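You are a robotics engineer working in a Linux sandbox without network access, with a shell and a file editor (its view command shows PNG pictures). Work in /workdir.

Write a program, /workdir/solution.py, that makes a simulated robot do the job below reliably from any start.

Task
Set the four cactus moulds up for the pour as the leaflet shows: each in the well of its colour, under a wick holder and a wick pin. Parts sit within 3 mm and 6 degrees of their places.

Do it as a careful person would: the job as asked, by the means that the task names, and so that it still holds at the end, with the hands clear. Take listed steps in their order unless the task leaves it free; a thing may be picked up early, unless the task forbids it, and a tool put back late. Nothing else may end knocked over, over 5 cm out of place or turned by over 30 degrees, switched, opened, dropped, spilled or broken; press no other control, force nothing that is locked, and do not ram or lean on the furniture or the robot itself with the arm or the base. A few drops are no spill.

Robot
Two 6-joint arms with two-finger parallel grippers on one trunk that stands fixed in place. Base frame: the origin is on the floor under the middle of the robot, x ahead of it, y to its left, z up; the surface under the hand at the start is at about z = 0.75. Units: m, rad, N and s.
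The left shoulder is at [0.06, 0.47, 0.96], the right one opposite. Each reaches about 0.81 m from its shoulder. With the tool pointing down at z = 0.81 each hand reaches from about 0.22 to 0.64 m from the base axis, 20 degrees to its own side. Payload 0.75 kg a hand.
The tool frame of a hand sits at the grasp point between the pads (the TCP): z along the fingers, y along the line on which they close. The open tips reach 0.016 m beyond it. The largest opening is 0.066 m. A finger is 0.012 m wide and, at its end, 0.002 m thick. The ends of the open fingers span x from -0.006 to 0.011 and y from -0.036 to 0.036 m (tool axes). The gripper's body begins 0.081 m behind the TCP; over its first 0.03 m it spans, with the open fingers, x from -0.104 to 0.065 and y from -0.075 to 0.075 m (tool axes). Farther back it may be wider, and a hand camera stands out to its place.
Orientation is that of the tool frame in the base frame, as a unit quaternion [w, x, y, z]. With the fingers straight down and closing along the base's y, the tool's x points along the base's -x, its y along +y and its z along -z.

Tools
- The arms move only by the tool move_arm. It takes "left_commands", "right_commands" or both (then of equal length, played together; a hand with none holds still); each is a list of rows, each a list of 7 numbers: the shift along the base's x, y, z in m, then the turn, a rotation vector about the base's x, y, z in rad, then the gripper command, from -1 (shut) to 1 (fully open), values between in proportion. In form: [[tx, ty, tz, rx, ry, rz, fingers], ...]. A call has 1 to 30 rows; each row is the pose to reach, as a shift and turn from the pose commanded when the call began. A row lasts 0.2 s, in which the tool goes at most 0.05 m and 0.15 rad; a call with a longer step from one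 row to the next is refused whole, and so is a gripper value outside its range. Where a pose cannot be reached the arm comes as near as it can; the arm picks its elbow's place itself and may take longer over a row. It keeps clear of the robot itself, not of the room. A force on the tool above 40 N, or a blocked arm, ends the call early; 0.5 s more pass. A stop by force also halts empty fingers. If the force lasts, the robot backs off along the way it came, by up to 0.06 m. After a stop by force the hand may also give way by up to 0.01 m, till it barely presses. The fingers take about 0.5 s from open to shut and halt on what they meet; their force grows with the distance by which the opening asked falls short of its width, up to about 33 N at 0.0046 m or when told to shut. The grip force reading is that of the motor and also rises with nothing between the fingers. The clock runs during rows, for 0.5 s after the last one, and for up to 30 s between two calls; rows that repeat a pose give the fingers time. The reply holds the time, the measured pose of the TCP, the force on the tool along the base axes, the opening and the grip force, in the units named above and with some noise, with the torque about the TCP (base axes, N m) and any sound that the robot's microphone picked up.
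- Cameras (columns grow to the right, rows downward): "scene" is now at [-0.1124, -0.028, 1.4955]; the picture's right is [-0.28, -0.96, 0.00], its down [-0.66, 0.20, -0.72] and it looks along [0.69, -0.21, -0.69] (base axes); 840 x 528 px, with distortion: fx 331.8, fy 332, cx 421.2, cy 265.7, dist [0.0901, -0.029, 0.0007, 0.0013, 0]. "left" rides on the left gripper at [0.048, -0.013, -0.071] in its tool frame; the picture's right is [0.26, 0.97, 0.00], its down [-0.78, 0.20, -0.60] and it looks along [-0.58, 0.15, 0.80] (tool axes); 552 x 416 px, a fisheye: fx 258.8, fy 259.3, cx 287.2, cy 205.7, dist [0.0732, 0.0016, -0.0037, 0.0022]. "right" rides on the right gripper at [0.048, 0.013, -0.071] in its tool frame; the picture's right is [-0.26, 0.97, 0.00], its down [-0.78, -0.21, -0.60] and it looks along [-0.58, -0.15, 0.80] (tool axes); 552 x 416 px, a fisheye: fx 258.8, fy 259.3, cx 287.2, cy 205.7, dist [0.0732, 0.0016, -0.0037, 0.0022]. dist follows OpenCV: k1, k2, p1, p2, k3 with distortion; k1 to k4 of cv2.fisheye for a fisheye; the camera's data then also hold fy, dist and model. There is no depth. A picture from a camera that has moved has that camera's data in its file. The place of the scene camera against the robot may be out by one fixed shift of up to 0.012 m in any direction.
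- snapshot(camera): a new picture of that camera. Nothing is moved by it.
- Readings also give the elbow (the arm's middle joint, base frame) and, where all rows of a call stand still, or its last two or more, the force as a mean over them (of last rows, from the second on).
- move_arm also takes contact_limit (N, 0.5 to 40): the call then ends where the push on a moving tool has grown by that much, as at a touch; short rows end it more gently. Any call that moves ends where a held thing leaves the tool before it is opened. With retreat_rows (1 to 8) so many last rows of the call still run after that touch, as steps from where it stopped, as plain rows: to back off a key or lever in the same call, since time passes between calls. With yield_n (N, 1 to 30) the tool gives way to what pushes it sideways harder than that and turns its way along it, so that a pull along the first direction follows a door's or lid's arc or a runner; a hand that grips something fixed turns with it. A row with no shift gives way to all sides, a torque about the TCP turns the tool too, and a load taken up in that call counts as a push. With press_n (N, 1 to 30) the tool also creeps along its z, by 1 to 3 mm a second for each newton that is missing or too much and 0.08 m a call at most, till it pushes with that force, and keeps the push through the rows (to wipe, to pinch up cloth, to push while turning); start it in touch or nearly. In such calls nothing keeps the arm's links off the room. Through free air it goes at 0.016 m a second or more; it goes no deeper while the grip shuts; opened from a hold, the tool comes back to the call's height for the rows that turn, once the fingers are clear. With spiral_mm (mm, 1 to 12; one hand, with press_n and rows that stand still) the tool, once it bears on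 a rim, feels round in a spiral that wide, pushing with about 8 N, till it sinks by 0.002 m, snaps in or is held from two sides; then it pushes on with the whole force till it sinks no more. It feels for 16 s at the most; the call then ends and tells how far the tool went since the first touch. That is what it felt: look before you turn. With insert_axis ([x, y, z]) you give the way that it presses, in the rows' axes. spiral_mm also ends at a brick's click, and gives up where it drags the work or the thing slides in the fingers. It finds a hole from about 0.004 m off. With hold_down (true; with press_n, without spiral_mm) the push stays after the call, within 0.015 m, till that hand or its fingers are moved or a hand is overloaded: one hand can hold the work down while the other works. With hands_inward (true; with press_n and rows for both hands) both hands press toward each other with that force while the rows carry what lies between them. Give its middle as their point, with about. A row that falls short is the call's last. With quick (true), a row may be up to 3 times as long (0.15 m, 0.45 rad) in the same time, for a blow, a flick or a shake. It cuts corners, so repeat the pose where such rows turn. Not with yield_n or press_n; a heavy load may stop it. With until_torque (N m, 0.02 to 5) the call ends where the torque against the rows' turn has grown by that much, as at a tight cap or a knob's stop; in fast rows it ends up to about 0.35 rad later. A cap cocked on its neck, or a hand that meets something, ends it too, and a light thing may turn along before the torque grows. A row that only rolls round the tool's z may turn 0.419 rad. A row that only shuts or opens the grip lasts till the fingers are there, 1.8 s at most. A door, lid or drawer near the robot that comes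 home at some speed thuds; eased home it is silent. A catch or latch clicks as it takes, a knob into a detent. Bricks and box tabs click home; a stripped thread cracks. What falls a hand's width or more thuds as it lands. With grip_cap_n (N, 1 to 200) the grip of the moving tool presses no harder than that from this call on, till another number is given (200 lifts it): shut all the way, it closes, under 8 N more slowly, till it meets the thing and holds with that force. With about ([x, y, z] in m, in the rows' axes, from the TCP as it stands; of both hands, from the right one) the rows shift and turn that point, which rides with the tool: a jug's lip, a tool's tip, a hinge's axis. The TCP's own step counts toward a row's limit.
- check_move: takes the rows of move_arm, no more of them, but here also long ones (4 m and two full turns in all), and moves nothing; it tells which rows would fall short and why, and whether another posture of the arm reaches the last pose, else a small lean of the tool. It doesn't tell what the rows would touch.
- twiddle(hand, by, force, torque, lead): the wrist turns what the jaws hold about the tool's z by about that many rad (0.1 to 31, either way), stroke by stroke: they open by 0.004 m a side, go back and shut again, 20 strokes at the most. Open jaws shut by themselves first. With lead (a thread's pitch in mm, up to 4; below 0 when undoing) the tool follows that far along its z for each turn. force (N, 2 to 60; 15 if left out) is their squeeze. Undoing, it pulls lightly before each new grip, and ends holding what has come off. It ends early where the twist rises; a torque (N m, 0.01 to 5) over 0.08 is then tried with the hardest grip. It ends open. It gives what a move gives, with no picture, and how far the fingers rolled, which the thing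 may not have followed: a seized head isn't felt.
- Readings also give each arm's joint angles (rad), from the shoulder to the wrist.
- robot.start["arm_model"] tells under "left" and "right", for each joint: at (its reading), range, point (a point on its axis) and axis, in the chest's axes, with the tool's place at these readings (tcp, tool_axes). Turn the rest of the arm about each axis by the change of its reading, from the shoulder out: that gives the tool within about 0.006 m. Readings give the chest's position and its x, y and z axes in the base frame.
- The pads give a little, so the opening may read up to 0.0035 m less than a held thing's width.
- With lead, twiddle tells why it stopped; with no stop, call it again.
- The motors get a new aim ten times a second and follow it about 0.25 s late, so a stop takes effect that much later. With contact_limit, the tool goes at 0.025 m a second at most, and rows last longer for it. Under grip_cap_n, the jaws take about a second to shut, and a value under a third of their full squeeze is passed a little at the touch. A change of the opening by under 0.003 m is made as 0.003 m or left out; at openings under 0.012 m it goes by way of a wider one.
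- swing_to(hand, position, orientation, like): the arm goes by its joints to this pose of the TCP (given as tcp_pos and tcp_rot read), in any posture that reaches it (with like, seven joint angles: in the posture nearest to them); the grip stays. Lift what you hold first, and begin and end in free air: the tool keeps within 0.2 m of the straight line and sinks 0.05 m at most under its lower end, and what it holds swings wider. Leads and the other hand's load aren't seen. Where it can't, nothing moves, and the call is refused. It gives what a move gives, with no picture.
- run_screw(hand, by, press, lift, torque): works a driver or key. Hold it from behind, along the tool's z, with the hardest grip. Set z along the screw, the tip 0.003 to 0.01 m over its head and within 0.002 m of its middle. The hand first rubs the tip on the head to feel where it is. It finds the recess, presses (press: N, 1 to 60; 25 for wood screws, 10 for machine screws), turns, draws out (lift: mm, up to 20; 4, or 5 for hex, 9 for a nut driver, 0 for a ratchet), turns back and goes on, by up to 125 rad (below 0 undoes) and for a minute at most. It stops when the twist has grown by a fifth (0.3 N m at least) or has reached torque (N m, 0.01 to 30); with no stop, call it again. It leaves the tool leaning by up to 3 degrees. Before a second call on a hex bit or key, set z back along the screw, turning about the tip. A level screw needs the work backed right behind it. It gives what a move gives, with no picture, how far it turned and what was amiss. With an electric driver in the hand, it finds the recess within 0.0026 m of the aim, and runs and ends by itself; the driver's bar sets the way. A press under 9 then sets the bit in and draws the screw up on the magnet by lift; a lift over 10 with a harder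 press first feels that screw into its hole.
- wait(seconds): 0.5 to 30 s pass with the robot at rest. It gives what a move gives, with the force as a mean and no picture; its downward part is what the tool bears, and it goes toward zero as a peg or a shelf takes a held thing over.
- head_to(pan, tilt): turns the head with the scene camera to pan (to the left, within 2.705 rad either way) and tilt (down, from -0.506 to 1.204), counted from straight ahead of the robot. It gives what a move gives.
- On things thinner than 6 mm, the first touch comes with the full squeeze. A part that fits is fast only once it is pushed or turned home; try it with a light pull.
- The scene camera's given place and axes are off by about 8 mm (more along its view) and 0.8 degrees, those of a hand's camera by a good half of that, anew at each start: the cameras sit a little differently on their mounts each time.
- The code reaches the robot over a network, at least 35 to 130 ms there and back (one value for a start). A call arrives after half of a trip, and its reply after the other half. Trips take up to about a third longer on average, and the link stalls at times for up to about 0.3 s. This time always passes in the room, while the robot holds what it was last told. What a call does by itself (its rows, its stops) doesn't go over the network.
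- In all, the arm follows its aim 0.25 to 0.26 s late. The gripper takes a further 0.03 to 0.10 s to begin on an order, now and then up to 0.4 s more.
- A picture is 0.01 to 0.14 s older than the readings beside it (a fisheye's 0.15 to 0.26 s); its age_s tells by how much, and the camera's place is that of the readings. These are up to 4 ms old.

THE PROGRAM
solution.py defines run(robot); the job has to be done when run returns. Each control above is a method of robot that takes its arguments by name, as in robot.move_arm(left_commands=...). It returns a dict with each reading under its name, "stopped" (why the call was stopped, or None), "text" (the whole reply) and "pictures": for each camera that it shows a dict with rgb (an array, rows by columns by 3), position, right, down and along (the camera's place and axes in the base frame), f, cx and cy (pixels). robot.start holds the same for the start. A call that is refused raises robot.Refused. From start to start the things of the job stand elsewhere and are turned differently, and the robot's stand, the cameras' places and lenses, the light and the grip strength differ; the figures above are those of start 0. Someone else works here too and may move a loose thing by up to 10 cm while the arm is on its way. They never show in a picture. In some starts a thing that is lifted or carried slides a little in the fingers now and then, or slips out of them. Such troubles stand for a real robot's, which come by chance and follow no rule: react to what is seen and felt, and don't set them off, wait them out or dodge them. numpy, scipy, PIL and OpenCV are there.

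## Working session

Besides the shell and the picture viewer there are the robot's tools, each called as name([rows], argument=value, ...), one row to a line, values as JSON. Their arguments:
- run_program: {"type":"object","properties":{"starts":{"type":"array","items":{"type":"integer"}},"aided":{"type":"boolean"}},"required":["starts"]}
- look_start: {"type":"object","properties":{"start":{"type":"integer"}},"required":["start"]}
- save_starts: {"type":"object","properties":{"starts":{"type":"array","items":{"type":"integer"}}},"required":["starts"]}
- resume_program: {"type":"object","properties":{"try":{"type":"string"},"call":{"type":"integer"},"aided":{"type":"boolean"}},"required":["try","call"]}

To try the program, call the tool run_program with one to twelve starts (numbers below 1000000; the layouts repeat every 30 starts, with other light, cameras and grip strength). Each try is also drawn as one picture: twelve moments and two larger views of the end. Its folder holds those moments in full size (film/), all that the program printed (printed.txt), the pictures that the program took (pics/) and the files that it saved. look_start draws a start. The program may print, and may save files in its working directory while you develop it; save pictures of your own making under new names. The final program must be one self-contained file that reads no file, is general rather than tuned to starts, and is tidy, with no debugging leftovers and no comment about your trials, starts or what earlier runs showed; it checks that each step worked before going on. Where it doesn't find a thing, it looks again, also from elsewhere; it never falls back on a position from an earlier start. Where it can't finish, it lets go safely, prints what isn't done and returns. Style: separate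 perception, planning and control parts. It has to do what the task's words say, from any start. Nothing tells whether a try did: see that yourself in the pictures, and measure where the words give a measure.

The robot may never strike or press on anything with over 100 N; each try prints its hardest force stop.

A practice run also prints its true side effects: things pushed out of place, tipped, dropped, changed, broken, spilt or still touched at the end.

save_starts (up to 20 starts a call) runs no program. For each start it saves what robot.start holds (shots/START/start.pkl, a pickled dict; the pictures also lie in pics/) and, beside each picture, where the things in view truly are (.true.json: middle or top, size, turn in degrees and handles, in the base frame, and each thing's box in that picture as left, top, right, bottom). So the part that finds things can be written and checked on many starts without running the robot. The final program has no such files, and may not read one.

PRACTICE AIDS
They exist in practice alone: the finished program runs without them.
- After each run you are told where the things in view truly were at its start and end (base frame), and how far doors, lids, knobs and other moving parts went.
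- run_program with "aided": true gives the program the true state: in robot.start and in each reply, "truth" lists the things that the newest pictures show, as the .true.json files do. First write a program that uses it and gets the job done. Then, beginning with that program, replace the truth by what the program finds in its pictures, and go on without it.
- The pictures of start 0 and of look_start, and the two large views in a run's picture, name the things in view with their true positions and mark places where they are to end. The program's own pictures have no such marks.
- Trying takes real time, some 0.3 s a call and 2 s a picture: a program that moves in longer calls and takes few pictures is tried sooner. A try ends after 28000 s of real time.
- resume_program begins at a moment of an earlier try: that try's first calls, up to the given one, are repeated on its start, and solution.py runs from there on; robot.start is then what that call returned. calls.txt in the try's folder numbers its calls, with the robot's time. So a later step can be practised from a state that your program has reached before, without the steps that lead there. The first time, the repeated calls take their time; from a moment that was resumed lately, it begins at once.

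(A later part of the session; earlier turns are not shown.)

```bash
cd /workdir; cat src/00_geometry.py src/10_shapes.py
```

```text
"""Sets four cactus moulds up for the pour: mould, wick holder and wick pin at each well.

Parts of the file:
  geometry    poses and rotations
  shapes      what the kit and the fingers look like
  perception  cameras, fitting shapes to pictures, finding things
  planning    the arm's kinematics, choice of hand and grasp
  control     moving a soft arm exactly
  the job     pick, place, check, and what to do after a mishap

A pose is a 4x4 matrix.  A small change of a pose is [turn, shift] in its own axes.
Lengths are in metres and angles in radians.
"""
from collections import namedtuple

import cv2
import numpy as np
from scipy.linalg import block_diag
from scipy.spatial import ConvexHull
from scipy.spatial.transform import Rotation

# ============================================================================ geometry

MM = 1e-3
DEG = np.pi / 180
X, Y, Z = np.eye(3)


def turn(vector):
    """The rotation matrix of a rotation vector."""
    return cv2.Rodrigues(np.asarray(vector, float))[0]


def turn_vector(matrix):
    return Rotation.from_matrix(matrix).as_rotvec()


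def pose(rotation=None, position=(0, 0, 0)):
    T = np.eye(4)
    T[:3, 3] = position
    if rotation is not None:
        T[:3, :3] = rotation
    return T


def inverse(T):
    return pose(T[:3, :3].T, -T[:3, :3].T @ T[:3, 3])


def transform(T, points):
    return np.asarray(points) @ T[:3, :3].T + T[:3, 3]


def nudged(T, change):
    return T @ pose(turn(change[:3]), change[3:])


def change_between(A, B):
    """The change that takes pose A to pose B."""
    D = inverse(A) @ B
    return np.r_[turn_vector(D[:3, :3]), D[:3, 3]]


def shifted(T, shift):
    """The pose T moved along the axes of the frame it is given in."""
    return pose(T[:3, :3], T[:3, 3] + shift)


def adjoint(T):
    """Takes a change given in the axes of T to the frame that T is given in."""
    R = T[:3, :3]
    return np.block([[R, np.zeros((3, 3))], [np.cross(T[:3, 3], R.T).T, R]])


def reframed(doubt, T):
    """A covariance given in the axes of T, in the frame that T is given in."""
    return adjoint(T) @ doubt @ adjoint(T).T


def unit(v):
    return v / np.maximum(np.linalg.norm(v, axis=-1, keepdims=True), 1e-12)


def angle_between(a, b):
    return float(np.arccos(np.clip(unit(a) @ unit(b), -1, 1)))


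def heading(direction):
    return float(np.arctan2(direction[1], direction[0]))


def spin(angle):
    return pose(turn(Z * angle))


def spread(turns, shifts):
    """A covariance of a pose from standard deviations in degrees and millimetres."""
    return np.diag(np.r_[np.broadcast_to(turns, 3) * DEG, np.broadcast_to(shifts, 3) * MM] ** 2)


# ============================================================================== shapes
# A shape has its origin in the middle of its foot, with z up.  It gives
#   edges(eye)  the edges that show from a viewpoint
#   solids      convex bodies that hide what lies behind them
#   pieces      the corners of convex bodies that a hand must keep clear of
#   points      points on its outline, to search for it by

COLOURS = ("purple", "yellow", "blue", "pink")
RGB = {
    "wood": (170, 115, 75), "wood side": (85, 55, 32), "post": (225, 170, 115),
    "post side": (135, 88, 48), "brass": (170, 100, 25), "board": (140, 138, 138),
    "border": (215, 180, 130), "white": (208, 198, 188), "white side": (125, 118, 108),
    "holder": (225, 172, 100), "hole": (95, 58, 35), "black": (45, 40, 42),
    "purple ring": (170, 120, 190), "yellow ring": (228, 198, 92),
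    "blue ring": (155, 185, 220), "pink ring": (245, 162, 178),
    "purple": (135, 88, 165), "yellow": (205, 172, 48), "blue": (85, 135, 178), "pink": (205, 105, 135),
}
GROUNDS = ("board", "wood", "white")
DARK_FLOOR = 15.0           # added to a pixel's value before it is used in a ratio

# point, tangent, outward direction, expected colour step outward (zero: any) and weight
Edges = namedtuple("Edges", "point tangent outward step weight")


def log_colour(name):
    return np.log(np.array(RGB[name]) + DARK_FLOOR)


def colour_step(inner, outer):
    return log_colour(outer) - log_colour(inner)


def hue_step(inner, outer):
    """A colour step without its brightness, which shading makes unreliable."""
    step = colour_step(inner, outer)
    return step - step.mean()


def make_edges(point, tangent, outward, step, weight=1.0):
    shape = np.shape(point)
    return Edges(np.asarray(point), np.broadcast_to(tangent, shape), np.broadcast_to(outward, shape),
                 np.broadcast_to(step, shape), np.broadcast_to(weight, shape[:1]))


def join(parts):
    return Edges(*(np.concatenate(column) for column in zip(*parts)))


def select(edges, which):
    return Edges(*(column[which] for column in edges))


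def moved_edges(edges, T):
    R = T[:3, :3]
    return Edges(transform(T, edges.point), edges.tangent @ R.T, edges.outward @ R.T, edges.step, edges.weight)


def line(a, b, count, outward, step, weight=1.0):
    a, b = np.array(a, float), np.array(b, float)
    along = (np.arange(count)[:, None] + 0.5) / count
    return make_edges(a + (b - a) * along, unit(b - a), np.array(outward, float), step, weight)


def spokes(count, first=0.0, last=2 * np.pi):
    angle = first + (last - first) * (np.arange(count) + 0.5) / count
    return np.stack([np.cos(angle), np.sin(angle), 0 * angle], 1)


def circle(centre, radius, count, step, weight=1.0, first=0.0, last=2 * np.pi):
    out = spokes(count, first, last)
    return make_edges(np.array(centre) + radius * out, np.cross(Z, out), out, step, weight)


def rod_sides(foot, radius, low, high, count, eye, step, weight=1.0):
    """The two outlines of an upright rod, as seen from eye."""
    foot = np.array([foot[0], foot[1], 0.0])
    towards = (eye - foot) * [1, 1, 0]
    cosine = radius / max(np.linalg.norm(towards), 1.01 * radius)
    towards = unit(towards)
    parts = []
    for side in (-1, 1):
        out = towards * cosine + side * np.cross(Z, towards) * np.sqrt(1 - cosine ** 2)
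        parts.append(line(foot + radius * out + Z * low, foot + radius * out + Z * high, count, out, step, weight))
    return join(parts)


def box_top(centre, half, height, inset, pitch, eye, to_side, to_ground, weight=1.0):
    """The rim of a box's top.  A rim whose side face shows only as a sliver is left out."""
    centre, parts = np.array(centre, float), []
    for axis in (0, 1):
        along, reach = np.eye(3)[1 - axis], half[1 - axis] - inset
        for side in (-1, 1):
            out = side * np.eye(3)[axis]
            middle = centre + out * half[axis]
            rim = line(middle - along * reach, middle + along * reach, max(2, int(2 * reach / pitch)), out, to_ground, weight)
            sight = eye - rim.point
            side_angle = height * (sight @ out) / np.sum(sight ** 2, 1)
            rim = rim._replace(step=np.where(side_angle[:, None] > 0, to_side, to_ground))
            parts.append(select(rim, (side_angle < 0) | (side_angle > 0.012)))
    return join(parts)


def outline(points, eye, count, step, weight=1.0):
    """The outline of the convex body round these points, as seen from eye."""
    axis = unit(points.mean(0) - eye)
    across = unit(np.cross(axis, np.eye(3)[np.argmin(np.abs(axis))]))
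    plane = np.array([across, np.cross(axis, across)])
    flat = (points - eye) @ plane.T / ((points - eye) @ axis)[:, None]
    corner = ConvexHull(flat).vertices
    after = np.roll(corner, -1)
    sides = flat[after] - flat[corner]
    length = np.linalg.norm(sides, axis=1)
    ends = np.cumsum(length)
    at = (np.arange(count) + 0.5) / count * ends[-1]
    k = np.searchsorted(ends, at)
    share = ((at - ends[k]) / length[k] + 1)[:, None]
    first, second = points[corner[k]], points[after[k]]
    outward = unit(sides[k] @ [[0, -1], [1, 0]]) @ plane
    return make_edges(first + share * (second - first), unit(second - first), outward, step, weight)


def lathe(profile, count=36):
    """Points on a body of revolution with this list of (radius, height)."""
    return np.vstack([radius * spokes(count) + Z * height for radius, height in profile])


def solid(points):
    """The faces (normal, offset) of the convex body round these points."""
    return np.unique(np.round(ConvexHull(points).equations, 7), axis=0)


def filled(corners, counts):
    """A grid of points in a body whose eight corners are listed like those of a box."""
    points = np.reshape(corners, (2, 2, 2, 3))
    for axis, count in enumerate(counts):
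        share = np.linspace(0, 1, count)
        points = np.moveaxis(np.tensordot(np.stack([1 - share, share], 1), points, (1, axis)), 0, axis)
    return points.reshape(-1, 3)


def box_corners(centre, half_x, half_y, low, high):
    return np.array([[centre[0] + i * half_x, centre[1] + j * half_y, z]
                     for i in (-1, 1) for j in (-1, 1) for z in (low, high)])


class Stand:
    """The wooden stand: four wells along y, each ringed in its colour, between two posts with pegs."""
    HALF = (53.8 * MM, 164.9 * MM)
    TOP, WELL_FLOOR, POST_TOP, PEG_TOP = 22.4 * MM, 8 * MM, 49 * MM, 60 * MM
    RING, POST_X, POST_HALF, PEG = (28.13 * MM, 31.8 * MM), 41 * MM, 6.85 * MM, 1.73 * MM
    WELL_Y = dict(zip(COLOURS, (-120 * MM, -40 * MM, 40 * MM, 120 * MM)))
    colour, probe = "wood", 12 * MM

    def __init__(self):
        self.posts = [(side * self.POST_X, y) for y in self.WELL_Y.values() for side in (-1, 1)]
        self.points = box_corners((0, 0), *self.HALF, 0, self.TOP - 0.5 * MM)
        blocks = [self.points] + [box_corners(post, 7 * MM, 7 * MM, 0, self.POST_TOP - 0.3 * MM) for post in self.posts]
        self.solids = [solid(block) for block in blocks]
        self.pieces = blocks + [box_corners(post, self.PEG, self.PEG, 0, self.PEG_TOP) for post in self.posts]

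    def edges(self, eye):
        parts = [box_top((0, 0, self.TOP - 0.4 * MM), self.HALF, self.TOP, 8 * MM, 7 * MM, eye,
                         colour_step("wood", "wood side"), hue_step("wood", "board"), 0.4)]
        for colour, y in self.WELL_Y.items():
            step = colour_step("wood", colour + " ring")
            parts.append(circle((0, y, self.TOP), self.RING[0], 40, step))
            parts.append(circle((0, y, self.TOP), self.RING[1], 40, -step))
        for post in self.posts:
            parts.append(box_top((*post, self.POST_TOP), (self.POST_HALF,) * 2, self.POST_TOP - self.TOP, 1 * MM,
                                 2.9 * MM, eye, colour_step("post", "post side"), colour_step("post", "wood")))
            parts.append(rod_sides(post, self.PEG, self.POST_TOP + 2 * MM, self.PEG_TOP - 3 * MM, 3, eye,
                                   colour_step("brass", "post"), 0.7))
        return join(parts)


class Board:
    """The board under the kit, with its border, the holders' rails and the pins' block.  Its origin is on its face."""
    HALF, BORDER, THICKNESS = (130 * MM, 360 * MM), 3.7 * MM, 9 * MM
    STAND = (60 * MM, 0, 0)
    RAILS = ((25 * MM, -270 * MM), (95 * MM, -270 * MM))
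    RAIL_HALF, RAIL_TOP = (3.9 * MM, 75 * MM), 12 * MM
    BLOCK, BLOCK_HALF, BLOCK_TOP = (-70 * MM, -245 * MM), (11.9 * MM, 90 * MM), 47 * MM

    def __init__(self):
        self.solids = [solid(box_corners(self.BLOCK, *self.BLOCK_HALF, 0, self.BLOCK_TOP - 0.3 * MM))]
        self.pieces = [box_corners((0, 0), *self.HALF, -self.THICKNESS, 0),
                       box_corners(self.BLOCK, *self.BLOCK_HALF, 0, self.BLOCK_TOP)]
        self.pieces += [box_corners(rail, *self.RAIL_HALF, 0, self.RAIL_TOP) for rail in self.RAILS]

    def edges(self, eye):
        step = colour_step("board", "border")
        inner = np.array(self.HALF) - self.BORDER
        to_side, to_board = colour_step("white", "white side"), colour_step("white", "board")
        parts = []
        for half, sign in ((inner, 1), (self.HALF, -1)):
            for axis in (0, 1):
                along = np.eye(3)[1 - axis] * (half[1 - axis] - 15 * MM)
                for side in (-1, 1):
                    out = side * np.eye(3)[axis]
                    middle = out * half[axis]
                    parts.append(line(middle - along, middle + along, (60, 24)[axis], out, sign * step, 0.7))
        for rail in self.RAILS:
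            parts.append(box_top((*rail, self.RAIL_TOP), self.RAIL_HALF, self.RAIL_TOP, 1.5 * MM, 5 * MM, eye,
                                 to_side, to_board, 0.7))
        parts.append(box_top((*self.BLOCK, self.BLOCK_TOP), self.BLOCK_HALF, self.BLOCK_TOP, 3 * MM, 4.5 * MM, eye,
                             to_side, to_board))
        return join(parts)


class Mould:
    """A ribbed barrel with a star-shaped mouth."""
    WIDTH, HEIGHT = 51 * MM, 40 * MM
    PROFILE = ((24.1 * MM, 0), (25.4 * MM, 7 * MM), (25.35 * MM, 32 * MM), (23.1 * MM, 40 * MM))
    SYMMETRY, STAR = 16, (20 * MM, 14.5 * MM)
    probe, middle = 6 * MM, Z * 20 * MM

    def __init__(self, colour, squash=np.eye(3)):
        self.colour = colour
        self.points = lathe(self.PROFILE) @ squash
        self.solids = [solid(lathe([(23.5 * MM, 2 * MM), (23.5 * MM, 39 * MM)], 12) @ squash)]
        self.pieces = [self.points]
        half = np.pi / self.SYMMETRY
        corners = spokes(2 * self.SYMMETRY, -half / 2, 2 * np.pi - half / 2) * np.tile(self.STAR, self.SYMMETRY)[:, None]
        corners = (corners + Z * self.HEIGHT) @ squash
        self.star = join([line(a + 0.2 * (b - a), a + 0.8 * (b - a), 2, unit(np.cross(b - a, Z)), np.full(3, 0.7))
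                          for a, b in zip(corners, np.roll(corners, -1, 0))])

    def squeezed(self, direction, width):
        """This mould as it looks when pressed to that width along that direction."""
        return Mould(self.colour, np.eye(3) - np.outer(direction, direction) * max(1 - width / self.WIDTH, 0))

    def edges(self, eye):
        body = outline(self.points, eye, 70, 0, 0.6)
        return join([body, self.star]) if unit(eye - Z * self.HEIGHT)[2] > 0.3 else body


class Holder:
    """A flat stick along x with round ends and three holes."""
    LENGTH, WIDTH, HEIGHT, SYMMETRY = 111.2 * MM, 13.8 * MM, 5 * MM, 2
    HOLES = ((-41 * MM, 3.23 * MM), (0.0, 2.74 * MM), (41 * MM, 3.23 * MM))
    colour, probe, middle = "holder", 4 * MM, Z * 2.5 * MM

    def __init__(self):
        self.solids = [solid(box_corners((0, 0), 53 * MM, 6.8 * MM, 0, self.HEIGHT - 0.3 * MM))]
        disc = lathe(((self.WIDTH / 2, 0), (self.WIDTH / 2, self.HEIGHT)), 12)
        self.points = np.vstack([disc + X * x for x in np.linspace(-0.5, 0.5, 15) * (self.LENGTH - self.WIDTH)])
        self.pieces = [self.points]

    def edges(self, eye):
        top, straight = self.HEIGHT, (self.LENGTH - self.WIDTH) / 2
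        rim = []
        for side in (-1, 1):
            y, first = side * self.WIDTH / 2, -side * np.pi / 2
            rim.append(line((-straight, y, top), (straight, y, top), 18, side * Y, 0, 0.6))
            rim.append(circle((side * straight, 0, top), self.WIDTH / 2, 6, 0, 0.6, first, first + np.pi))
        rim = join(rim)
        side_shows = np.sum(unit(eye - rim.point) * rim.outward, 1) > 0.1
        rim = rim._replace(step=np.where(side_shows[:, None], [-0.5, -0.5, -0.4], [-0.4, -0.28, 0.0]))
        holes = [circle((x, 0, top), radius, 12, colour_step("hole", "holder"), 1.3) for x, radius in self.HOLES]
        return join([rim] + holes)


class Pin:
    """A thin shaft under a black head.  Its origin is the tip."""
    WIDTH, HEIGHT, SHAFT, SYMMETRY = 13.6 * MM, 60 * MM, 44 * MM, 24
    colour, probe, middle = "black", 4 * MM, Z * 52 * MM

    def __init__(self):
        radius = self.WIDTH / 2
        self.points = lathe(((radius, self.SHAFT), (radius, self.HEIGHT - 1.5 * MM), (radius - 1.5 * MM, self.HEIGHT)), 24)
        self.solids = [solid(lathe(((6.2 * MM, self.SHAFT + 0.5 * MM), (6.2 * MM, self.HEIGHT - 1 * MM)), 8))]
        self.pieces = [self.points, lathe([(1.5 * MM, z) for z in np.linspace(0, self.SHAFT, 8)], 4)]

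    def edges(self, eye):
        return outline(self.points, eye, 28, colour_step("black", "white side"))


class Fingers:
    """The two fingers at some opening, in the tool frame."""
    TIP, TIP_HALF_WIDTH, WIDEST = np.array([2.5, 0, 16]) * MM, 5.5 * MM, 66 * MM
    WEDGE = np.array([[-1.2, 0, 16], [7, 0, 16], [-1.2, 2, 16], [8.4, 2, 16], [-29, 6, -60], [27, 7, -60],
                      [-25, 35, -60], [23.5, 35, -60]]) * MM
    KNUCKLE = np.array([[x, y, z] for y in (5, 35) for x, z in ((18, -25), (29, -38), (32, -50), (28, -65), (0, -65))]) * MM

    def __init__(self, width):
        self.width = width
        self.solids = [solid(self.placed(part, side)) for side in (-1, 1) for part in (self.WEDGE, self.KNUCKLE)]

    def placed(self, points, side):
        return (points + Y * self.width / 2) * [1, side, 1]

    def edges(self, eye):
        lines = (((9.06, 3.42, 12.72), (14.09, 14.55, -12.7), 12, (1, 1, 0)),
                 ((4.6, 0, 16), (0.2, 0, 16.05), 5, (0, 0, 1)),
                 ((-2.7, 0.32, 12), (-20.8, 5.37, -37.3), 14, (-1, -1, 0)))
        return join([line(*self.placed(np.array([a, b]) * MM, side), count, np.array(outward) * [1, side, 1],
                          colour_step("black", "board")) for side in (-1, 1) for a, b, count, outward in lines])

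    def skin(self):
        """Points all over both fingers."""
        points = np.vstack([filled(self.WEDGE, (12, 3, 4)), self.KNUCKLE])
        return np.vstack([self.placed(points, side) for side in (-1, 1)])
```

```bash
cd /workdir; cat src/20_fitting.py src/30_locating.py
```

```text
# ========================================================================== perception

TABLE = 0.75
HEAD_DOUBT = spread(0.8, 10)


class View:
    """One picture, with the lens that took it and the pose that the robot read for it."""

    def __init__(self, picture):
        self.rgb = np.asarray(picture["rgb"])
        self.image = cv2.GaussianBlur(self.rgb.astype(np.float32), (0, 0), 0.7)
        self.size = np.array(self.rgb.shape[1::-1])
        self.focal = np.array([picture["f"], picture.get("fy", picture["f"])])
        self.centre = np.array([picture["cx"], picture["cy"]])
        self.lens = np.r_[np.array(picture.get("dist", ()), float), np.zeros(5)]
        self.fisheye = picture.get("model") == "fisheye"
        axes = np.array([picture["right"], picture["down"], picture["along"]]).T
        self.read = pose(Rotation.from_matrix(axes).as_matrix(), picture["position"])

    def project(self, points):
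        """Pixels of points that are given in the camera's frame."""
        k = self.lens
        if self.fisheye:
            r = np.maximum(np.hypot(points[..., 0], points[..., 1]), 1e-12)
            angle = np.minimum(np.arctan2(r, points[..., 2]), 1.6)
            q = angle ** 2
            flat = points[..., :2] * (angle * (1 + q * (k[0] + q * (k[1] + q * (k[2] + q * k[3])))) / r)[..., None]
        else:
            x, y = np.moveaxis(points[..., :2] / np.maximum(points[..., 2:], 1e-3), -1, 0)
            q = np.minimum(x * x + y * y, 2.5)
            gain = 1 + q * (k[0] + q * (k[1] + q * k[4]))
            flat = np.stack([x * gain + 2 * k[2] * x * y + k[3] * (q + 2 * x * x),
                             y * gain + k[2] * (q + 2 * y * y) + 2 * k[3] * x * y], -1)
        return flat * self.focal + self.centre

    def slopes(self, points):
        """How the pixels of these points move with the points, (n, 2, 3)."""
        here = self.project(points)
        return np.stack([(self.project(points + 1e-5 * axis) - here) / 1e-5 for axis in np.eye(3)], -1)

    def shows(self, pixels, margin=4):
        inside = np.all((pixels > margin) & (pixels < self.size - 1 - margin), -1)
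        if self.fisheye:
            inside &= np.linalg.norm(pixels - self.size / 2, axis=-1) < 0.5 * self.size[0]
        return inside

    def sample(self, pixels, image=None):
        """The picture's values at these pixels."""
        flat = np.asarray(pixels, np.float32).reshape(-1, 2)
        grid = np.resize(flat, (len(flat) // 1024 + 1, 1024, 2))
        values = cv2.remap(self.image if image is None else image, grid, None, cv2.INTER_LINEAR, borderMode=cv2.BORDER_REPLICATE)
        return values.reshape(-1, 3)[:len(flat)].reshape(np.shape(pixels)[:-1] + (3,))


class Body:
    """A shape at a pose; doubt is the covariance of that pose, or None where it counts as known."""

    def __init__(self, shape, at, doubt=None):
        self.shape, self.at, self.doubt = shape, at, doubt


def carried(bodies, T):
    """These bodies, given in the frame T, in the frame that T is given in."""
    return [Body(body.shape, T @ body.at) for body in bodies]


def hidden(points, eye, bodies):
    """Which points a solid of these bodies hides from eye."""
    result = np.zeros(len(points), bool)
    for body in bodies:
        back = inverse(body.at)
        start = transform(back, points)
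        way = transform(back, eye) - start
        for faces in body.shape.solids:
            height, rate = start @ faces[:, :3].T + faces[:, 3], way @ faces[:, :3].T
            crossing = -height / np.where(np.abs(rate) < 1e-12, 1e-12, rate)
            enter = np.where(rate < 0, crossing, 0).max(1)
            leave = np.where(rate >= 0, crossing, 1).min(1)
            result |= np.maximum(enter, 0) < np.minimum(leave, 1)
    return result


def visible_edges(view, camera, body, others, clearance=1.2 * MM):
    """The edges of a body, in its own frame, that lie in the picture with nothing before or close beside them."""
    eye = camera[:3, 3]
    edges = body.shape.edges(transform(inverse(body.at), eye))
    edges = select(edges, view.shows(view.project(transform(inverse(camera) @ body.at, edges.point))))
    placed = moved_edges(edges, body.at)
    others = [other for other in others if other is not body]
    beside = np.vstack([placed.point + side * clearance * placed.outward for side in (-1, 1)])
    blocked = hidden(beside, eye, others).reshape(2, -1).any(0)
    if not isinstance(body.shape, Fingers):
        blocked |= hidden(placed.point + 0.3 * MM * placed.outward, eye, [body])
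    return select(edges, ~blocked)


def edge_pixels(view, seen):
    """Pixels, outward picture normals and pixel slopes of edges given in the camera's frame."""
    slopes = view.slopes(seen.point)
    tangent = unit(np.einsum("nij,nj->ni", slopes, seen.tangent))
    normal = tangent @ [[0, -1], [1, 0]]
    normal *= np.sign(np.einsum("ni,nij,nj->n", normal, slopes, seen.outward) + 1e-9)[:, None]
    return view.project(seen.point), normal, slopes


def search_edges(view, pixels, normals, steps, reach):
    """How far along its normal each edge truly lies, in pixels, and whether it was found."""
    offsets = np.arange(-reach - 1.5, reach + 1.51, 0.5)
    across = pixels[:, None] + offsets[:, None] * normals[:, None]
    along = (normals @ [[0, 1], [-1, 0]])[:, None]
    profile = sum(view.sample(across + k * along) for k in (-1, 0, 1)) / 3
    rise = profile[:, 4:] - profile[:, :-4]
    level = (profile[:, 4:] + profile[:, :-4]) / 2 + DARK_FLOOR
    expected = unit(steps)[:, None]
    free = ~steps.any(1)[:, None]

    def strength(gradient):
        match = np.sum(gradient * expected, 2)
        rest = gradient - match[..., None] * expected
        rest = np.linalg.norm(rest - rest.mean(2, keepdims=True), axis=2)
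        return np.where(free, np.linalg.norm(gradient, axis=2), match - 0.5 * rest)

    offsets, rows = offsets[2:-2], np.arange(len(pixels))
    score = strength(rise / level)
    peak = (score[:, 1:-1] >= score[:, :-2]) & (score[:, 1:-1] >= score[:, 2:])
    full = np.where(free[:, 0], 0.3, 0.45 * np.linalg.norm(steps, axis=1))[:, None]
    merit = peak * np.minimum(score[:, 1:-1] / full, 1) * np.exp(-0.4 * (offsets[1:-1] / reach) ** 2)
    best = np.argmax(merit, 1) + 1
    found = peak[rows, best - 1] & (score[rows, best] > np.maximum(0.2 * full[:, 0], 0.04))
    even = rise / level[rows, best][:, None]
    even = np.where(free, np.linalg.norm(even, axis=2), np.sum(even * expected, 2))
    near = np.clip(best[:, None] + [-1, 0, 1], 1, even.shape[1] - 2)
    best = near[rows, np.argmax(even[rows[:, None], near], 1)]
    before, top, after = (even[rows, best + k] for k in (-1, 0, 1))
    fraction = np.clip(0.5 * (before - after) / np.minimum(before - 2 * top + after, -1e-9), -1, 1)
    return offsets[best] + 0.5 * fraction, found


# camera pose and its covariance; per body: pose, covariance, edges matched, edges looked for
Fit = namedtuple("Fit", "camera doubt bodies")
BodyFit = namedtuple("BodyFit", "at doubt matched sought")
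PIXEL_NOISE = 0.6


def fit(view, camera, doubt, bodies, blockers=(), first=None, reaches=(6, 4, 2.5, 1.5, 1.5)):
    """Adjusts the camera (if doubt is given) and each doubtful body till their edges lie on the picture's.

    The given poses are the prior.  first maps "camera" or a body to another pose to begin from.
    blockers only hide things; they are given in the camera's frame.
    """
    first = first or {}
    priors = [camera] + [body.at for body in bodies]
    doubts = [doubt] + [body.doubt for body in bodies]
    now = [first.get("camera", camera)] + [first.get(body, body.at) for body in bodies]
    free = [k for k, d in enumerate(doubts) if d is not None]
    place = {k: slice(6 * i, 6 * i + 6) for i, k in enumerate(free)}
    stiffness = np.zeros((6 * len(free),) * 2)
    for k in free:
        stiffness[place[k], place[k]] = np.linalg.inv(doubts[k])

    for round_, reach in enumerate(reaches):
        if round_ % 2 == 0:
            placed = [Body(body.shape, at) for body, at in zip(bodies, now[1:])]
            edges = [visible_edges(view, now[0], body, placed + carried(blockers, now[0])) for body in placed]
        owner = np.repeat(np.arange(1, len(now)), [len(e.point) for e in edges])
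        if not len(owner):
            return Fit(now[0], doubt, [BodyFit(body.at, body.doubt, 0, 0) for body in bodies])
        relative = [inverse(now[0]) @ at for at in now]
        seen = join([moved_edges(e, T) for e, T in zip(edges, relative[1:])])
        pixels, normals, slopes = edge_pixels(view, seen)
        offset, found = search_edges(view, pixels, normals, seen.step, reach)
        pull = np.einsum("ni,nij->nj", normals, slopes)
        lever = np.hstack([np.cross(seen.point, pull), pull])
        jacobian = np.zeros((len(owner), len(stiffness)))
        for k in free:
            if k == 0:
                jacobian[:, place[k]] = -lever
            else:
                jacobian[owner == k, place[k]] = lever[owner == k] @ adjoint(relative[k])
        strayed = np.concatenate([change_between(priors[k], now[k]) for k in free] + [[]])
        change = np.zeros(len(stiffness))
        for scale in (0.8 * reach, 0.5 * reach, 0.3 * reach, 0.3 * reach):
            weight = found * seen.weight ** 2 / (1 + ((offset - jacobian @ change) / scale) ** 2) ** 2 / PIXEL_NOISE ** 2
            information = jacobian.T @ (jacobian * weight[:, None]) + stiffness
            change = np.linalg.solve(information, jacobian.T @ (weight * offset) - stiffness @ strayed)
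        for k in free:
            now[k] = nudged(now[k], change[place[k]])

    matched = found & (np.abs(offset - jacobian @ change) < 1.0)
    covariance = np.linalg.inv(information)
    after = [covariance[place[k], place[k]] if k in place else None for k in range(len(now))]
    return Fit(now[0], after[0], [BodyFit(now[k], after[k], int(matched[owner == k].sum()), int((owner == k).sum()))
                                  for k in range(1, len(now))])


def rough_changes(view, seen, to_camera, doubt, count=3, limit=76):
    """Likely changes of a pose whose doubt is too wide for fit, best first.

    seen are the edges in the camera's frame; to_camera takes a change of that pose to their motion in this frame.
    """
    if len(seen.point) < 8:
        return [np.zeros(6)]
    rng = np.random.default_rng(0)
    seen = select(seen, rng.permutation(len(seen.point))[:220])
    pixels, normals, slopes = edge_pixels(view, seen)
    motion = np.concatenate([np.cross(seen.point[:, None], slopes), slopes], 2) @ to_camera
    radius = int(np.clip(3 * np.sqrt(np.einsum("nij,jk,nik->n", motion, doubt, motion).max()), 12, limit) / 2)
    logs = np.log(cv2.GaussianBlur(view.image, (0, 0), 0.8) + DARK_FLOOR)
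    rises = np.concatenate(np.gradient(logs, axis=(1, 0)), 2)
    rises = np.pad(rises, ((2 * radius + 2,) * 2, (2 * radius + 2,) * 2, (0, 0)))
    maps = np.empty((len(pixels), 2 * radius + 1, 2 * radius + 1), np.float32)
    for k, (u, v) in enumerate(np.round(pixels).astype(int) + 2):
        patch = rises[v:v + 4 * radius + 1, u:u + 4 * radius + 1]
        step = seen.step[k] if seen.step[k].any() else np.full(3, 0.3)
        match = patch @ np.outer(normals[k], step / (0.2 * step @ step)).astype(np.float32).ravel()
        match = np.clip(match if seen.step[k].any() else np.abs(match), 0, 1)
        near = 0.5 * cv2.dilate(match, np.ones((3, 3))) + 0.5 * cv2.dilate(match, np.ones((7, 7)))
        maps[k] = near[::2, ::2]
    stiffness = np.linalg.inv(doubt)
    moves = (motion / 2).reshape(-1, 6).T.astype(np.float32)

    def merit(changes):
        cell = np.clip(changes.astype(np.float32) @ moves + (radius + 0.5), 0, 2 * radius).astype(np.int32)
        support = maps[np.arange(len(maps)), cell[:, 1::2], cell[:, ::2]].mean(1)
        return support - 0.004 * np.sum((changes @ stiffness) * changes, 1)

    metric = np.einsum("nij,nik->jk", motion, motion) / len(motion)

    def best_few(changes, keep, apart):
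        order = changes[np.argsort(-merit(changes))[:600]]
        kept = []
        while len(order) and len(kept) < keep:
            kept.append(order[0])
            gap = order - order[0]
            order = order[np.sum((gap @ metric) * gap, 1) > apart ** 2]
        return np.array(kept)

    changes = rng.standard_normal((12000, 6)) @ np.linalg.cholesky(doubt).T * 1.2
    for keep, pixels_off in ((40, 4.0), (20, 2.5), (10, 1.2)):
        kept = best_few(changes, keep, pixels_off)
        jitter = np.linalg.cholesky(np.linalg.inv(metric / pixels_off ** 2 + 2 * stiffness))
        changes = np.vstack([kept, np.repeat(kept, 100, 0) + rng.standard_normal((100 * len(kept), 6)) @ jitter.T * 0.7])
    return list(best_few(changes, count, 4.0))


def share_matched(fits):
    return sum(f.matched for f in fits) / max(sum(f.sought for f in fits), 1)


def locate_camera(view, camera, doubt, bodies, blockers=()):
    """Fits a camera whose pose may be well off, trying the likely rough poses in turn."""
    everything = list(bodies) + carried(blockers, camera)
    seen = join([moved_edges(visible_edges(view, camera, body, everything), inverse(camera) @ body.at) for body in bodies])
    best = None
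    for change in rough_changes(view, seen, -np.eye(6), doubt):
        result = fit(view, camera, doubt, bodies, blockers, {"camera": nudged(camera, change)})
        if best is None or sum(f.matched for f in result.bodies) > sum(f.matched for f in best.bodies):
            best = result
        if share_matched(best.bodies) > 0.7:
            break
    return best


def locate_body(view, camera, body, blockers=()):
    """Fits one body whose pose may be well off, from a known camera pose."""
    def fitted(change):
        return fit(view, camera, None, [body], blockers, {body: nudged(body.at, change)}, (4, 3, 2, 1.5, 1.5)).bodies[0]

    best = fitted(np.zeros(6))
    if share_matched([best]) > 0.75:
        return best
    relative = inverse(camera) @ body.at
    seen = moved_edges(visible_edges(view, camera, body, carried(blockers, camera)), relative)
    return max([best] + [fitted(change) for change in rough_changes(view, seen, adjoint(relative), body.doubt)],
               key=lambda result: result.matched)


class Relief:
    """The height of everything on and round the board, on a grid."""
    CELL, CORNER, SIZE = 2 * MM, np.array([-0.1, -0.95]), (520, 950)

    def __init__(self, pieces):
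        grid = np.full(self.SIZE, TABLE, np.float32)
        for corners in sorted(pieces, key=lambda corners: corners[:, 2].max()):
            cells = np.round((corners[:, 1::-1] - self.CORNER[::-1]) / self.CELL * 16).astype(np.int32)
            cv2.fillConvexPoly(grid, cv2.convexHull(cells), float(corners[:, 2].max()), shift=4)
        self.grids = {0: grid}

    def height(self, points, margin=0.0):
        """The greatest height within margin of each point."""
        cells = round(margin / self.CELL)
        if cells not in self.grids:
            disc = cv2.getStructuringElement(cv2.MORPH_ELLIPSE, (2 * cells + 1,) * 2)
            self.grids[cells] = cv2.dilate(self.grids[0], disc)
        index = np.clip(((points[..., :2] - self.CORNER) / self.CELL + 0.5).astype(np.int32), 0, np.array(self.SIZE) - 1)
        return self.grids[cells][index[..., 0], index[..., 1]]

    def depth(self, poses, points, margin):
        """How far each pose has to rise for these points, given in its frame, to come clear."""
        placed = np.float32(points) @ np.float32(poses[:, :3, :3]).transpose(0, 2, 1) + np.float32(poses[:, None, :3, 3])
        return (self.height(placed, margin) - placed[..., 2]).max(1)


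def pieces_of(bodies):
    return [transform(body.at, piece) for body in bodies for piece in body.shape.pieces]


def flat_grid(frame, half, pitch):
    """Points on a rectangle in the xy plane of a frame."""
    x, y = np.meshgrid(*(np.arange(-h, h + 1e-9, pitch) for h in half))
    return transform(frame, np.stack([x.ravel(), y.ravel(), 0 * x.ravel()], 1))


def rests(shape):
    """The ways in which a shape can come to rest, upright first, each as a list of poses turned about z.

    Each pose has the shape's middle over the origin and its support at z = 0.
    """
    def poses(rotation, count=1, whole=2 * np.pi):
        T = pose(rotation, -rotation @ shape.middle * [1, 1, 0])
        T = shifted(T, -Z * transform(T, shape.points)[:, 2].min())
        return [spin(whole * k / count) @ T for k in range(count)]

    if isinstance(shape, Holder):
        return [poses(np.eye(3), 36, np.pi)]
    lying = poses(turn(Y * np.pi / 2), 12) if isinstance(shape, Mould) else poses(turn(Y * 83 * DEG), 24)
    return [poses(np.eye(3)), lying, poses(turn(Y * np.pi))]


def colour_miss(logs, shape):
    """How far these log colours are from the shape's own; brightness counts less than hue."""
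    step = logs - log_colour(shape.colour)
    return np.linalg.norm(step - 0.6 * step.mean(-1, keepdims=True), axis=-1)


def outline_support(view, camera, shape, rest, places, tile):
    """How well (0 to 1) the picture shows the shape, in this rest, at each place."""
    back, plain = inverse(camera), np.eye(3) - 0.5 / 3
    expected = np.array([colour_step(shape.colour, ground) for ground in GROUNDS if ground != shape.colour]) @ plain
    support = np.zeros(len(places))
    tiles = np.unique(np.round(places / tile), axis=0, return_inverse=True)[1].ravel()
    for k in range(tiles.max() + 1):
        here = places[tiles == k]
        rim = outline(transform(rest, shape.points), camera[:3, 3] - here.mean(0), 24, 0)
        probes = rim.point + np.array([-1, 1])[:, None, None] * shape.probe * rim.outward
        pixels = view.project(transform(back, here[:, None, None] + probes))
        inner, outer = np.moveaxis(np.log(view.sample(pixels) + DARK_FLOOR), 1, 0)
        miss = np.linalg.norm(((outer - inner) @ plain)[:, :, None] - expected, axis=3) / np.linalg.norm(expected, axis=1)
        alike = np.clip(2 - colour_miss(inner, shape) / 0.35, 0, 1)
        support[tiles == k] = np.mean(np.maximum(1 - miss.min(2), 0) * alike * view.shows(pixels).all(1), 1)
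    return support


def likeliest(view, camera, shape, places, share):
    """The indices of that share of these places whose pixels have most nearly the shape's colour."""
    pixels = view.project(transform(inverse(camera), places))
    miss = colour_miss(np.log(view.sample(pixels) + DARK_FLOOR), shape)
    shown = np.flatnonzero(view.shows(pixels))
    return shown[np.argsort(miss[shown])[:max(1, int(share * len(shown)))]]


def best_apart(scored, count, apart):
    """The best of some (score, pose, middle), no two with their middles close together."""
    kept = []
    for entry in sorted(scored, key=lambda entry: -entry[0]):
        if all(np.linalg.norm(entry[2] - other[2]) > apart for other in kept):
            kept.append(entry)
        if len(kept) == count:
            break
    return kept


def rough_places(view, camera, shape, way, places, relief):
    """The few poses, of one way of resting, at which the picture looks most like the shape."""
    scored = []
    for rest in way:
        feet = transform(rest, shape.points)
        here = places.copy()
        here[:, 2] = relief.height(places[:, None] + feet[feet[:, 2] < 1.5 * MM]).max(1)
        here = here[here[:, 2] + rest[2, 3] > TABLE - 1 * MM]
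        if len(here):
            support = outline_support(view, camera, shape, rest, here, 0.4 * abs(camera[2, 3] - TABLE))
            scored += [(support[k], shifted(rest, here[k]), here[k]) for k in np.argsort(-support)[:40] if support[k] > 0.25]
    return [rough for _, rough, _ in best_apart(scored, 6, 15 * MM)]


def level_doubt(at, turns, shifts):
    """A covariance of the pose at, from standard deviations along the base's axes."""
    return reframed(spread(turns, shifts), pose(at[:3, :3].T))


class Scene:
    """Where the board, the stand and the twelve parts are believed to be.  A lost or held one has no pose."""

    def __init__(self):
        self.board, self.stand = Body(Board(), None), Body(Stand(), None)
        self.moulds = {colour: Body(Mould(colour), None) for colour in COLOURS}
        self.holders = [Body(Holder(), None) for _ in COLOURS]
        self.pins = [Body(Pin(), None) for _ in COLOURS]
        self.parts = list(self.moulds.values()) + self.holders + self.pins

    def placed(self, but=None):
        return [body for body in [self.board, self.stand] + self.parts if body.at is not None and body is not but]

    def find_stand(self, view):
        """Finds the stand and the board under it in a picture from the head; gives that camera's pose, or None."""
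        shape, height = self.stand.shape, TABLE + Board.THICKNESS
        places = flat_grid(pose(None, (0.45, 0, height)), (0.25, 0.5), 14 * MM)
        places = places[likeliest(view, view.read, shape, places + Z * shape.TOP, 0.25)]
        scored = []
        for angle in np.arange(-90, 90, 5) * DEG:
            support = outline_support(view, view.read, shape, spin(angle), places, 1.0)
            scored += [(support[k], shifted(spin(angle), places[k]), places[k]) for k in np.argsort(-support)[:5]]
        for _, rough, _ in best_apart(scored, 6, 30 * MM):
            fits = [locate_body(view, view.read, Body(shape, rough @ spin(angle), spread([1, 1, 3], [14, 14, 8])))
                    for angle in (0, np.pi)]
            at = max(fits, key=lambda result: result.matched).at
            at = shifted(spin(heading(at[:3, 0])), [*at[:2, 3], height])
            both = [Body(shape, at, spread([1e-3, 1e-3, 1], [8, 8, 1e-3])),
                    Body(self.board.shape, at @ pose(None, np.negative(Board.STAND)), spread([1e-3, 1e-3, 1], [8, 8, 1e-3]))]
            result = locate_camera(view, view.read, HEAD_DOUBT, both)
            if min(share_matched([one]) for one in result.bodies) > 0.45:
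                self.stand.at, self.board.at = (one.at for one in result.bodies)
                self.stand.doubt = spread([1e-3, 1e-3, 0.3], [1, 1, 1e-3])
                return result.camera
        return None

    def find(self, part, view, camera, blockers=(), fallen=True):
        """Searches one picture for a part that has no pose, and gives it one if it is there."""
        shape, eye, known = part.shape, camera[:3, 3], self.placed()
        relief = Relief(pieces_of(known))
        places = flat_grid(self.board.at @ pose(None, -X * 0.04), np.array(Board.HALF) + [0.07, 0.14], shape.probe)
        places[:, 2] = relief.height(places, 6 * MM)
        middles = places + Z * shape.WIDTH / 2
        twins = [body for body in known if type(body.shape) is type(shape)]
        free = ~hidden(middles, eye, known + carried(blockers, camera)) & ~hidden(2 * middles - eye, eye, twins)
        places = places[free][likeliest(view, camera, shape, middles[free], 0.12)]
        others = carried(known, inverse(camera)) + list(blockers)
        best, best_merit = None, 0
        for way in rests(shape)[:None if fallen else 1]:
            for rough in rough_places(view, camera, shape, way, places, relief):
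                result = locate_body(view, camera, Body(shape, rough, level_doubt(rough, [3, 3, 8], [4, 4, 1])), others)
                merit = result.matched - 0.5 * (result.sought - result.matched)
                taken = hidden(2 * transform(result.at, shape.middle[None]) - eye, eye, twins)[0]
                if result.matched >= max(0.55 * result.sought, 16) and merit > best_merit and not taken:
                    best, best_merit = result, merit
        if best is not None:
            part.at, part.doubt = best.at, best.doubt + level_doubt(best.at, [0.1, 0.1, 1], [2, 2, 0.1])
        return best is not None
```

```bash
cd /workdir; cat src/35_eyes.py src/40_kinematics.py
```

```text
class Calibration:
    """Takes an arm's readings to the true poses of its tool and camera.

    A Kalman filter learns from every picture an offset of each joint, a shift of the whole arm,
    and a small slack of the tool that holds only near the present posture.
    """
    OFFSETS, SHIFT, SLACK = np.array([20, 25, 30, 55, 40, 55]) * 1e-3, np.array([15, 15, 6]) * MM, spread(0.25, 0.9)

    def __init__(self, kinematics, mount):
        self.kinematics, self.mount = kinematics, mount
        self.state = np.zeros(15)
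        self.doubt = block_diag(np.diag(self.OFFSETS ** 2), np.diag(self.SHIFT ** 2), self.SLACK)

    def model(self, joints):
        """The tool's true pose, and how it changes with the state."""
        T, jacobian = self.kinematics.forward(joints + self.state[:6])
        slope = np.hstack([jacobian, np.vstack([np.zeros((3, 3)), T[:3, :3].T]), np.eye(6)])
        return nudged(shifted(T, self.state[6:9]), self.state[9:]), slope

    def tool(self, joints):
        return self.model(joints)[0]

    def tool_doubt(self, joints):
        slope = self.model(joints)[1]
        return slope @ self.doubt @ slope.T

    def camera(self, joints):
        return self.tool(joints) @ self.mount, reframed(self.tool_doubt(joints), inverse(self.mount))

    def nominal(self, tools):
        return pose(None, -self.state[6:9]) @ tools @ inverse(nudged(np.eye(4), self.state[9:]))

    def postures(self, tools):
        joints, stretch = self.kinematics.postures(self.nominal(tools))
        return joints - self.state[:6], stretch

    def joints(self, tool, near):
        """The readings at which the tool truly has this pose, or None."""
        joints = self.kinematics.solve(self.nominal(tool), near + self.state[:6])
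        return None if joints is None else joints - self.state[:6]

    def moved(self, change):
        keep = np.r_[np.ones(9), np.full(6, np.exp(-np.linalg.norm(change) / 0.5))]
        self.state *= keep
        self.doubt *= np.outer(keep, keep)
        self.loosen((1 - keep[-1] ** 2) * self.SLACK + spread(0.03, 0.12))

    def loosen(self, doubt):
        self.doubt[9:, 9:] += doubt

    def learn(self, joints, camera, doubt):
        """Takes in the camera's pose and covariance after a fit that had this filter as its prior."""
        for _ in range(3):
            tool, slope = self.model(joints)
            gain = self.doubt @ slope.T @ np.linalg.inv(slope @ self.doubt @ slope.T)
            self.state += gain @ change_between(tool, camera @ inverse(self.mount))
        self.doubt -= gain @ (slope @ self.doubt @ slope.T - reframed(doubt, self.mount)) @ gain.T
        self.loosen(spread(0.05, 0.15))


# a picture, the camera's pose, what rides before that camera, and the share of each body's edges that matched
Sight = namedtuple("Sight", "view camera riders shares")


class Eyes:
    """Takes pictures, and keeps the scene, the arms' calibrations and the held part's pose true to them."""

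    def __init__(self, robot, scene):
        self.robot, self.scene = robot, scene

    def picture(self, camera):
        return View(self.robot.snapshot(camera=camera)["pictures"][camera])

    def find_mount(self, arm, view):
        """Finds how the camera sits on the hand, from where the fingers show.  Tells whether it could."""
        result = locate_camera(view, arm.calibration.mount, spread(0.35, 4), [Body(Fingers(arm.width), np.eye(4))])
        if share_matched(result.bodies) < 0.6:
            return False
        arm.calibration.mount = result.camera
        return True

    def look(self, arm, view=None):
        """A look with a hand's camera; None if the picture doesn't show where that camera is."""
        view = view or self.picture(arm.side)
        calibration, bodies = arm.calibration, self.scene.placed()
        fingers = Body(Fingers(arm.width), inverse(calibration.mount))
        riders = [fingers] + carried([arm.load] if arm.load else [], fingers.at)
        camera, doubt = calibration.camera(arm.joints)
        result = fit(view, camera, doubt, bodies, riders)
        if share_matched(result.bodies) < 0.68:
            extra = spread(0.7, 3)
            wide = locate_camera(view, camera, doubt + extra, bodies, riders)
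            if share_matched(wide.bodies) > share_matched(result.bodies) + 0.05:
                calibration.loosen(reframed(extra, calibration.mount))
                result = fit(view, camera, doubt + extra, bodies, riders, {"camera": wide.camera}, (2.5, 1.5, 1.5))
        if share_matched(result.bodies) < 0.45 or sum(one.matched for one in result.bodies) < 60:
            return None
        calibration.learn(arm.joints, result.camera, result.doubt)
        shares = {}
        for body, one in zip(bodies, result.bodies):
            if one.sought >= 12:
                shares[body] = one.matched / one.sought
                if body.doubt is not None and shares[body] > 0.5:
                    body.at, body.doubt = one.at, one.doubt + level_doubt(one.at, [0.01, 0.01, 0.2], [0.3, 0.3, 0.01])
        if arm.load:
            shares[arm.load] = self.follow_load(arm, view, result.camera, fingers)
        return Sight(view, result.camera, riders, shares)

    def follow_load(self, arm, view, camera, fingers):
        """Measures how the held part sits between the fingers, and gives the share of its edges that matched."""
        load, mount = arm.load, arm.calibration.mount
        blockers = [fingers] + carried(self.scene.placed(), inverse(camera))
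        pinch = inverse(load.at) @ pose(None, Fingers.TIP - Z * 5 * MM)
        steady = Body(load.shape, load.at, load.doubt + reframed(spread([0.5, 1.2, 0.5], [0.5, 0.2, 0.5]), pinch))
        result = fit(view, mount, None, [steady], blockers).bodies[0]
        if share_matched([result]) < 0.7:
            slid = Body(load.shape, load.at, load.doubt + reframed(spread([2, 10, 3], [4, 0.7, 4]), pinch))
            wide = locate_body(view, mount, slid, blockers)
            result = wide if wide.matched > result.matched + 0.1 * result.sought else result
        if share_matched([result]) > 0.45:
            load.at, load.doubt = result.at, result.doubt
        return share_matched([result])


# ============================================================================ planning

class Kinematics:
    """One arm's chain of six joints, from the robot's own model of it."""
    USED = [0, 1, 3, 4, 5, 6]           # the third of the seven joint readings is a dummy

    def __init__(self, model, chest):
        self.home, self.limits = np.array(model["at"])[self.USED], np.array(model["range"])[self.USED]
        self.points = transform(chest, np.array(model["point"])[self.USED])
        self.axes = unit(np.array(model["axis"])[self.USED]) @ chest[:3, :3].T
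        self.tool = chest @ pose(Rotation.from_matrix(np.array(model["tool_axes"]).T).as_matrix(), model["tcp"])
        self.shoulder, elbow, wrist = self.points[[1, 2, 4]]
        self.upper, self.fore = np.linalg.norm(elbow - self.shoulder), np.linalg.norm(wrist - elbow)
        self.wrist = transform(inverse(self.tool), wrist)
        forearm = unit(wrist - elbow)
        self.signs = np.sign([self.axes[0] @ Z, 1, 1, self.axes[3] @ forearm, 1, self.axes[5] @ self.tool[:3, 2]])
        self.zero = self.home - self.signs * self.angles(self.tool[None])[0][0]

    def forward(self, joints):
        """The tool's pose, and how it changes with each joint."""
        T, points, axes = np.eye(4), np.empty((6, 3)), np.empty((6, 3))
        for k in range(6):
            points[k], axes[k] = T[:3, :3] @ self.points[k] + T[:3, 3], T[:3, :3] @ self.axes[k]
            R = turn(self.axes[k] * (joints[k] - self.home[k]))
            T = T @ pose(R, self.points[k] - R @ self.points[k])
        T = T @ self.tool
        return T, np.vstack([(axes @ T[:3, :3]).T, (np.cross(axes, T[:3, 3] - points) @ T[:3, :3]).T])

    def solve(self, target, near):
        """The joints near these that give the target pose, or None."""
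        joints = np.array(near, float)
        for _ in range(40):
            T, jacobian = self.forward(joints)
            error = change_between(T, target)
            if np.abs(error).max() < 2e-6:
                return joints
            step = np.linalg.solve(jacobian.T @ jacobian + 1e-7 * np.eye(6), jacobian.T @ error)
            joints += step * min(1, 0.3 / np.abs(step).max())
        return None

    def angles(self, tools):
        """The angles of an ideal arm, elbow up, for many tool poses, and the distance from shoulder to wrist."""
        way = tools[:, :3, :3] @ self.wrist + tools[:, :3, 3] - self.shoulder
        reach = np.linalg.norm(way, axis=1)
        cosine = (reach ** 2 - self.upper ** 2 - self.fore ** 2) / (2 * self.upper * self.fore)
        bend = np.arccos(np.clip(cosine, -1, 1))
        waist = np.arctan2(way[:, 1], way[:, 0])
        pitch = -np.arcsin(way[:, 2] / reach) - np.arctan2(self.fore * np.sin(bend), self.upper + self.fore * np.cos(bend))
        forearm = Rotation.from_euler("ZY", np.stack([waist, pitch + bend], 1)).as_matrix()
        hand = forearm.transpose(0, 2, 1) @ tools[:, :3, :3] @ np.array([Z, Y, -X]).T
        wrist = [np.arctan2(hand[:, 1, 0], -hand[:, 2, 0]), np.arccos(np.clip(hand[:, 0, 0], -1, 1)),
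                 np.arctan2(hand[:, 0, 1], hand[:, 0, 2])]
        return np.stack([waist, pitch, bend] + wrist, 1), reach

    def postures(self, tools):
        """Rough joints for many tool poses, and the share of the arm's length that each needs."""
        angles, reach = self.angles(tools)
        return self.zero + self.signs * angles, reach / (self.upper + self.fore)

    def levers(self, joints):
        """How far the upper arm, the forearm and the hand each stand out sideways, as a share of their length."""
        _, pitch, bend, roll, nod, _ = (joints - self.zero) * self.signs
        return np.array([np.cos(pitch), np.cos(pitch + bend),
                         np.cos(pitch + bend) * np.cos(nod) - np.sin(pitch + bend) * np.sin(nod) * np.cos(roll)])
```

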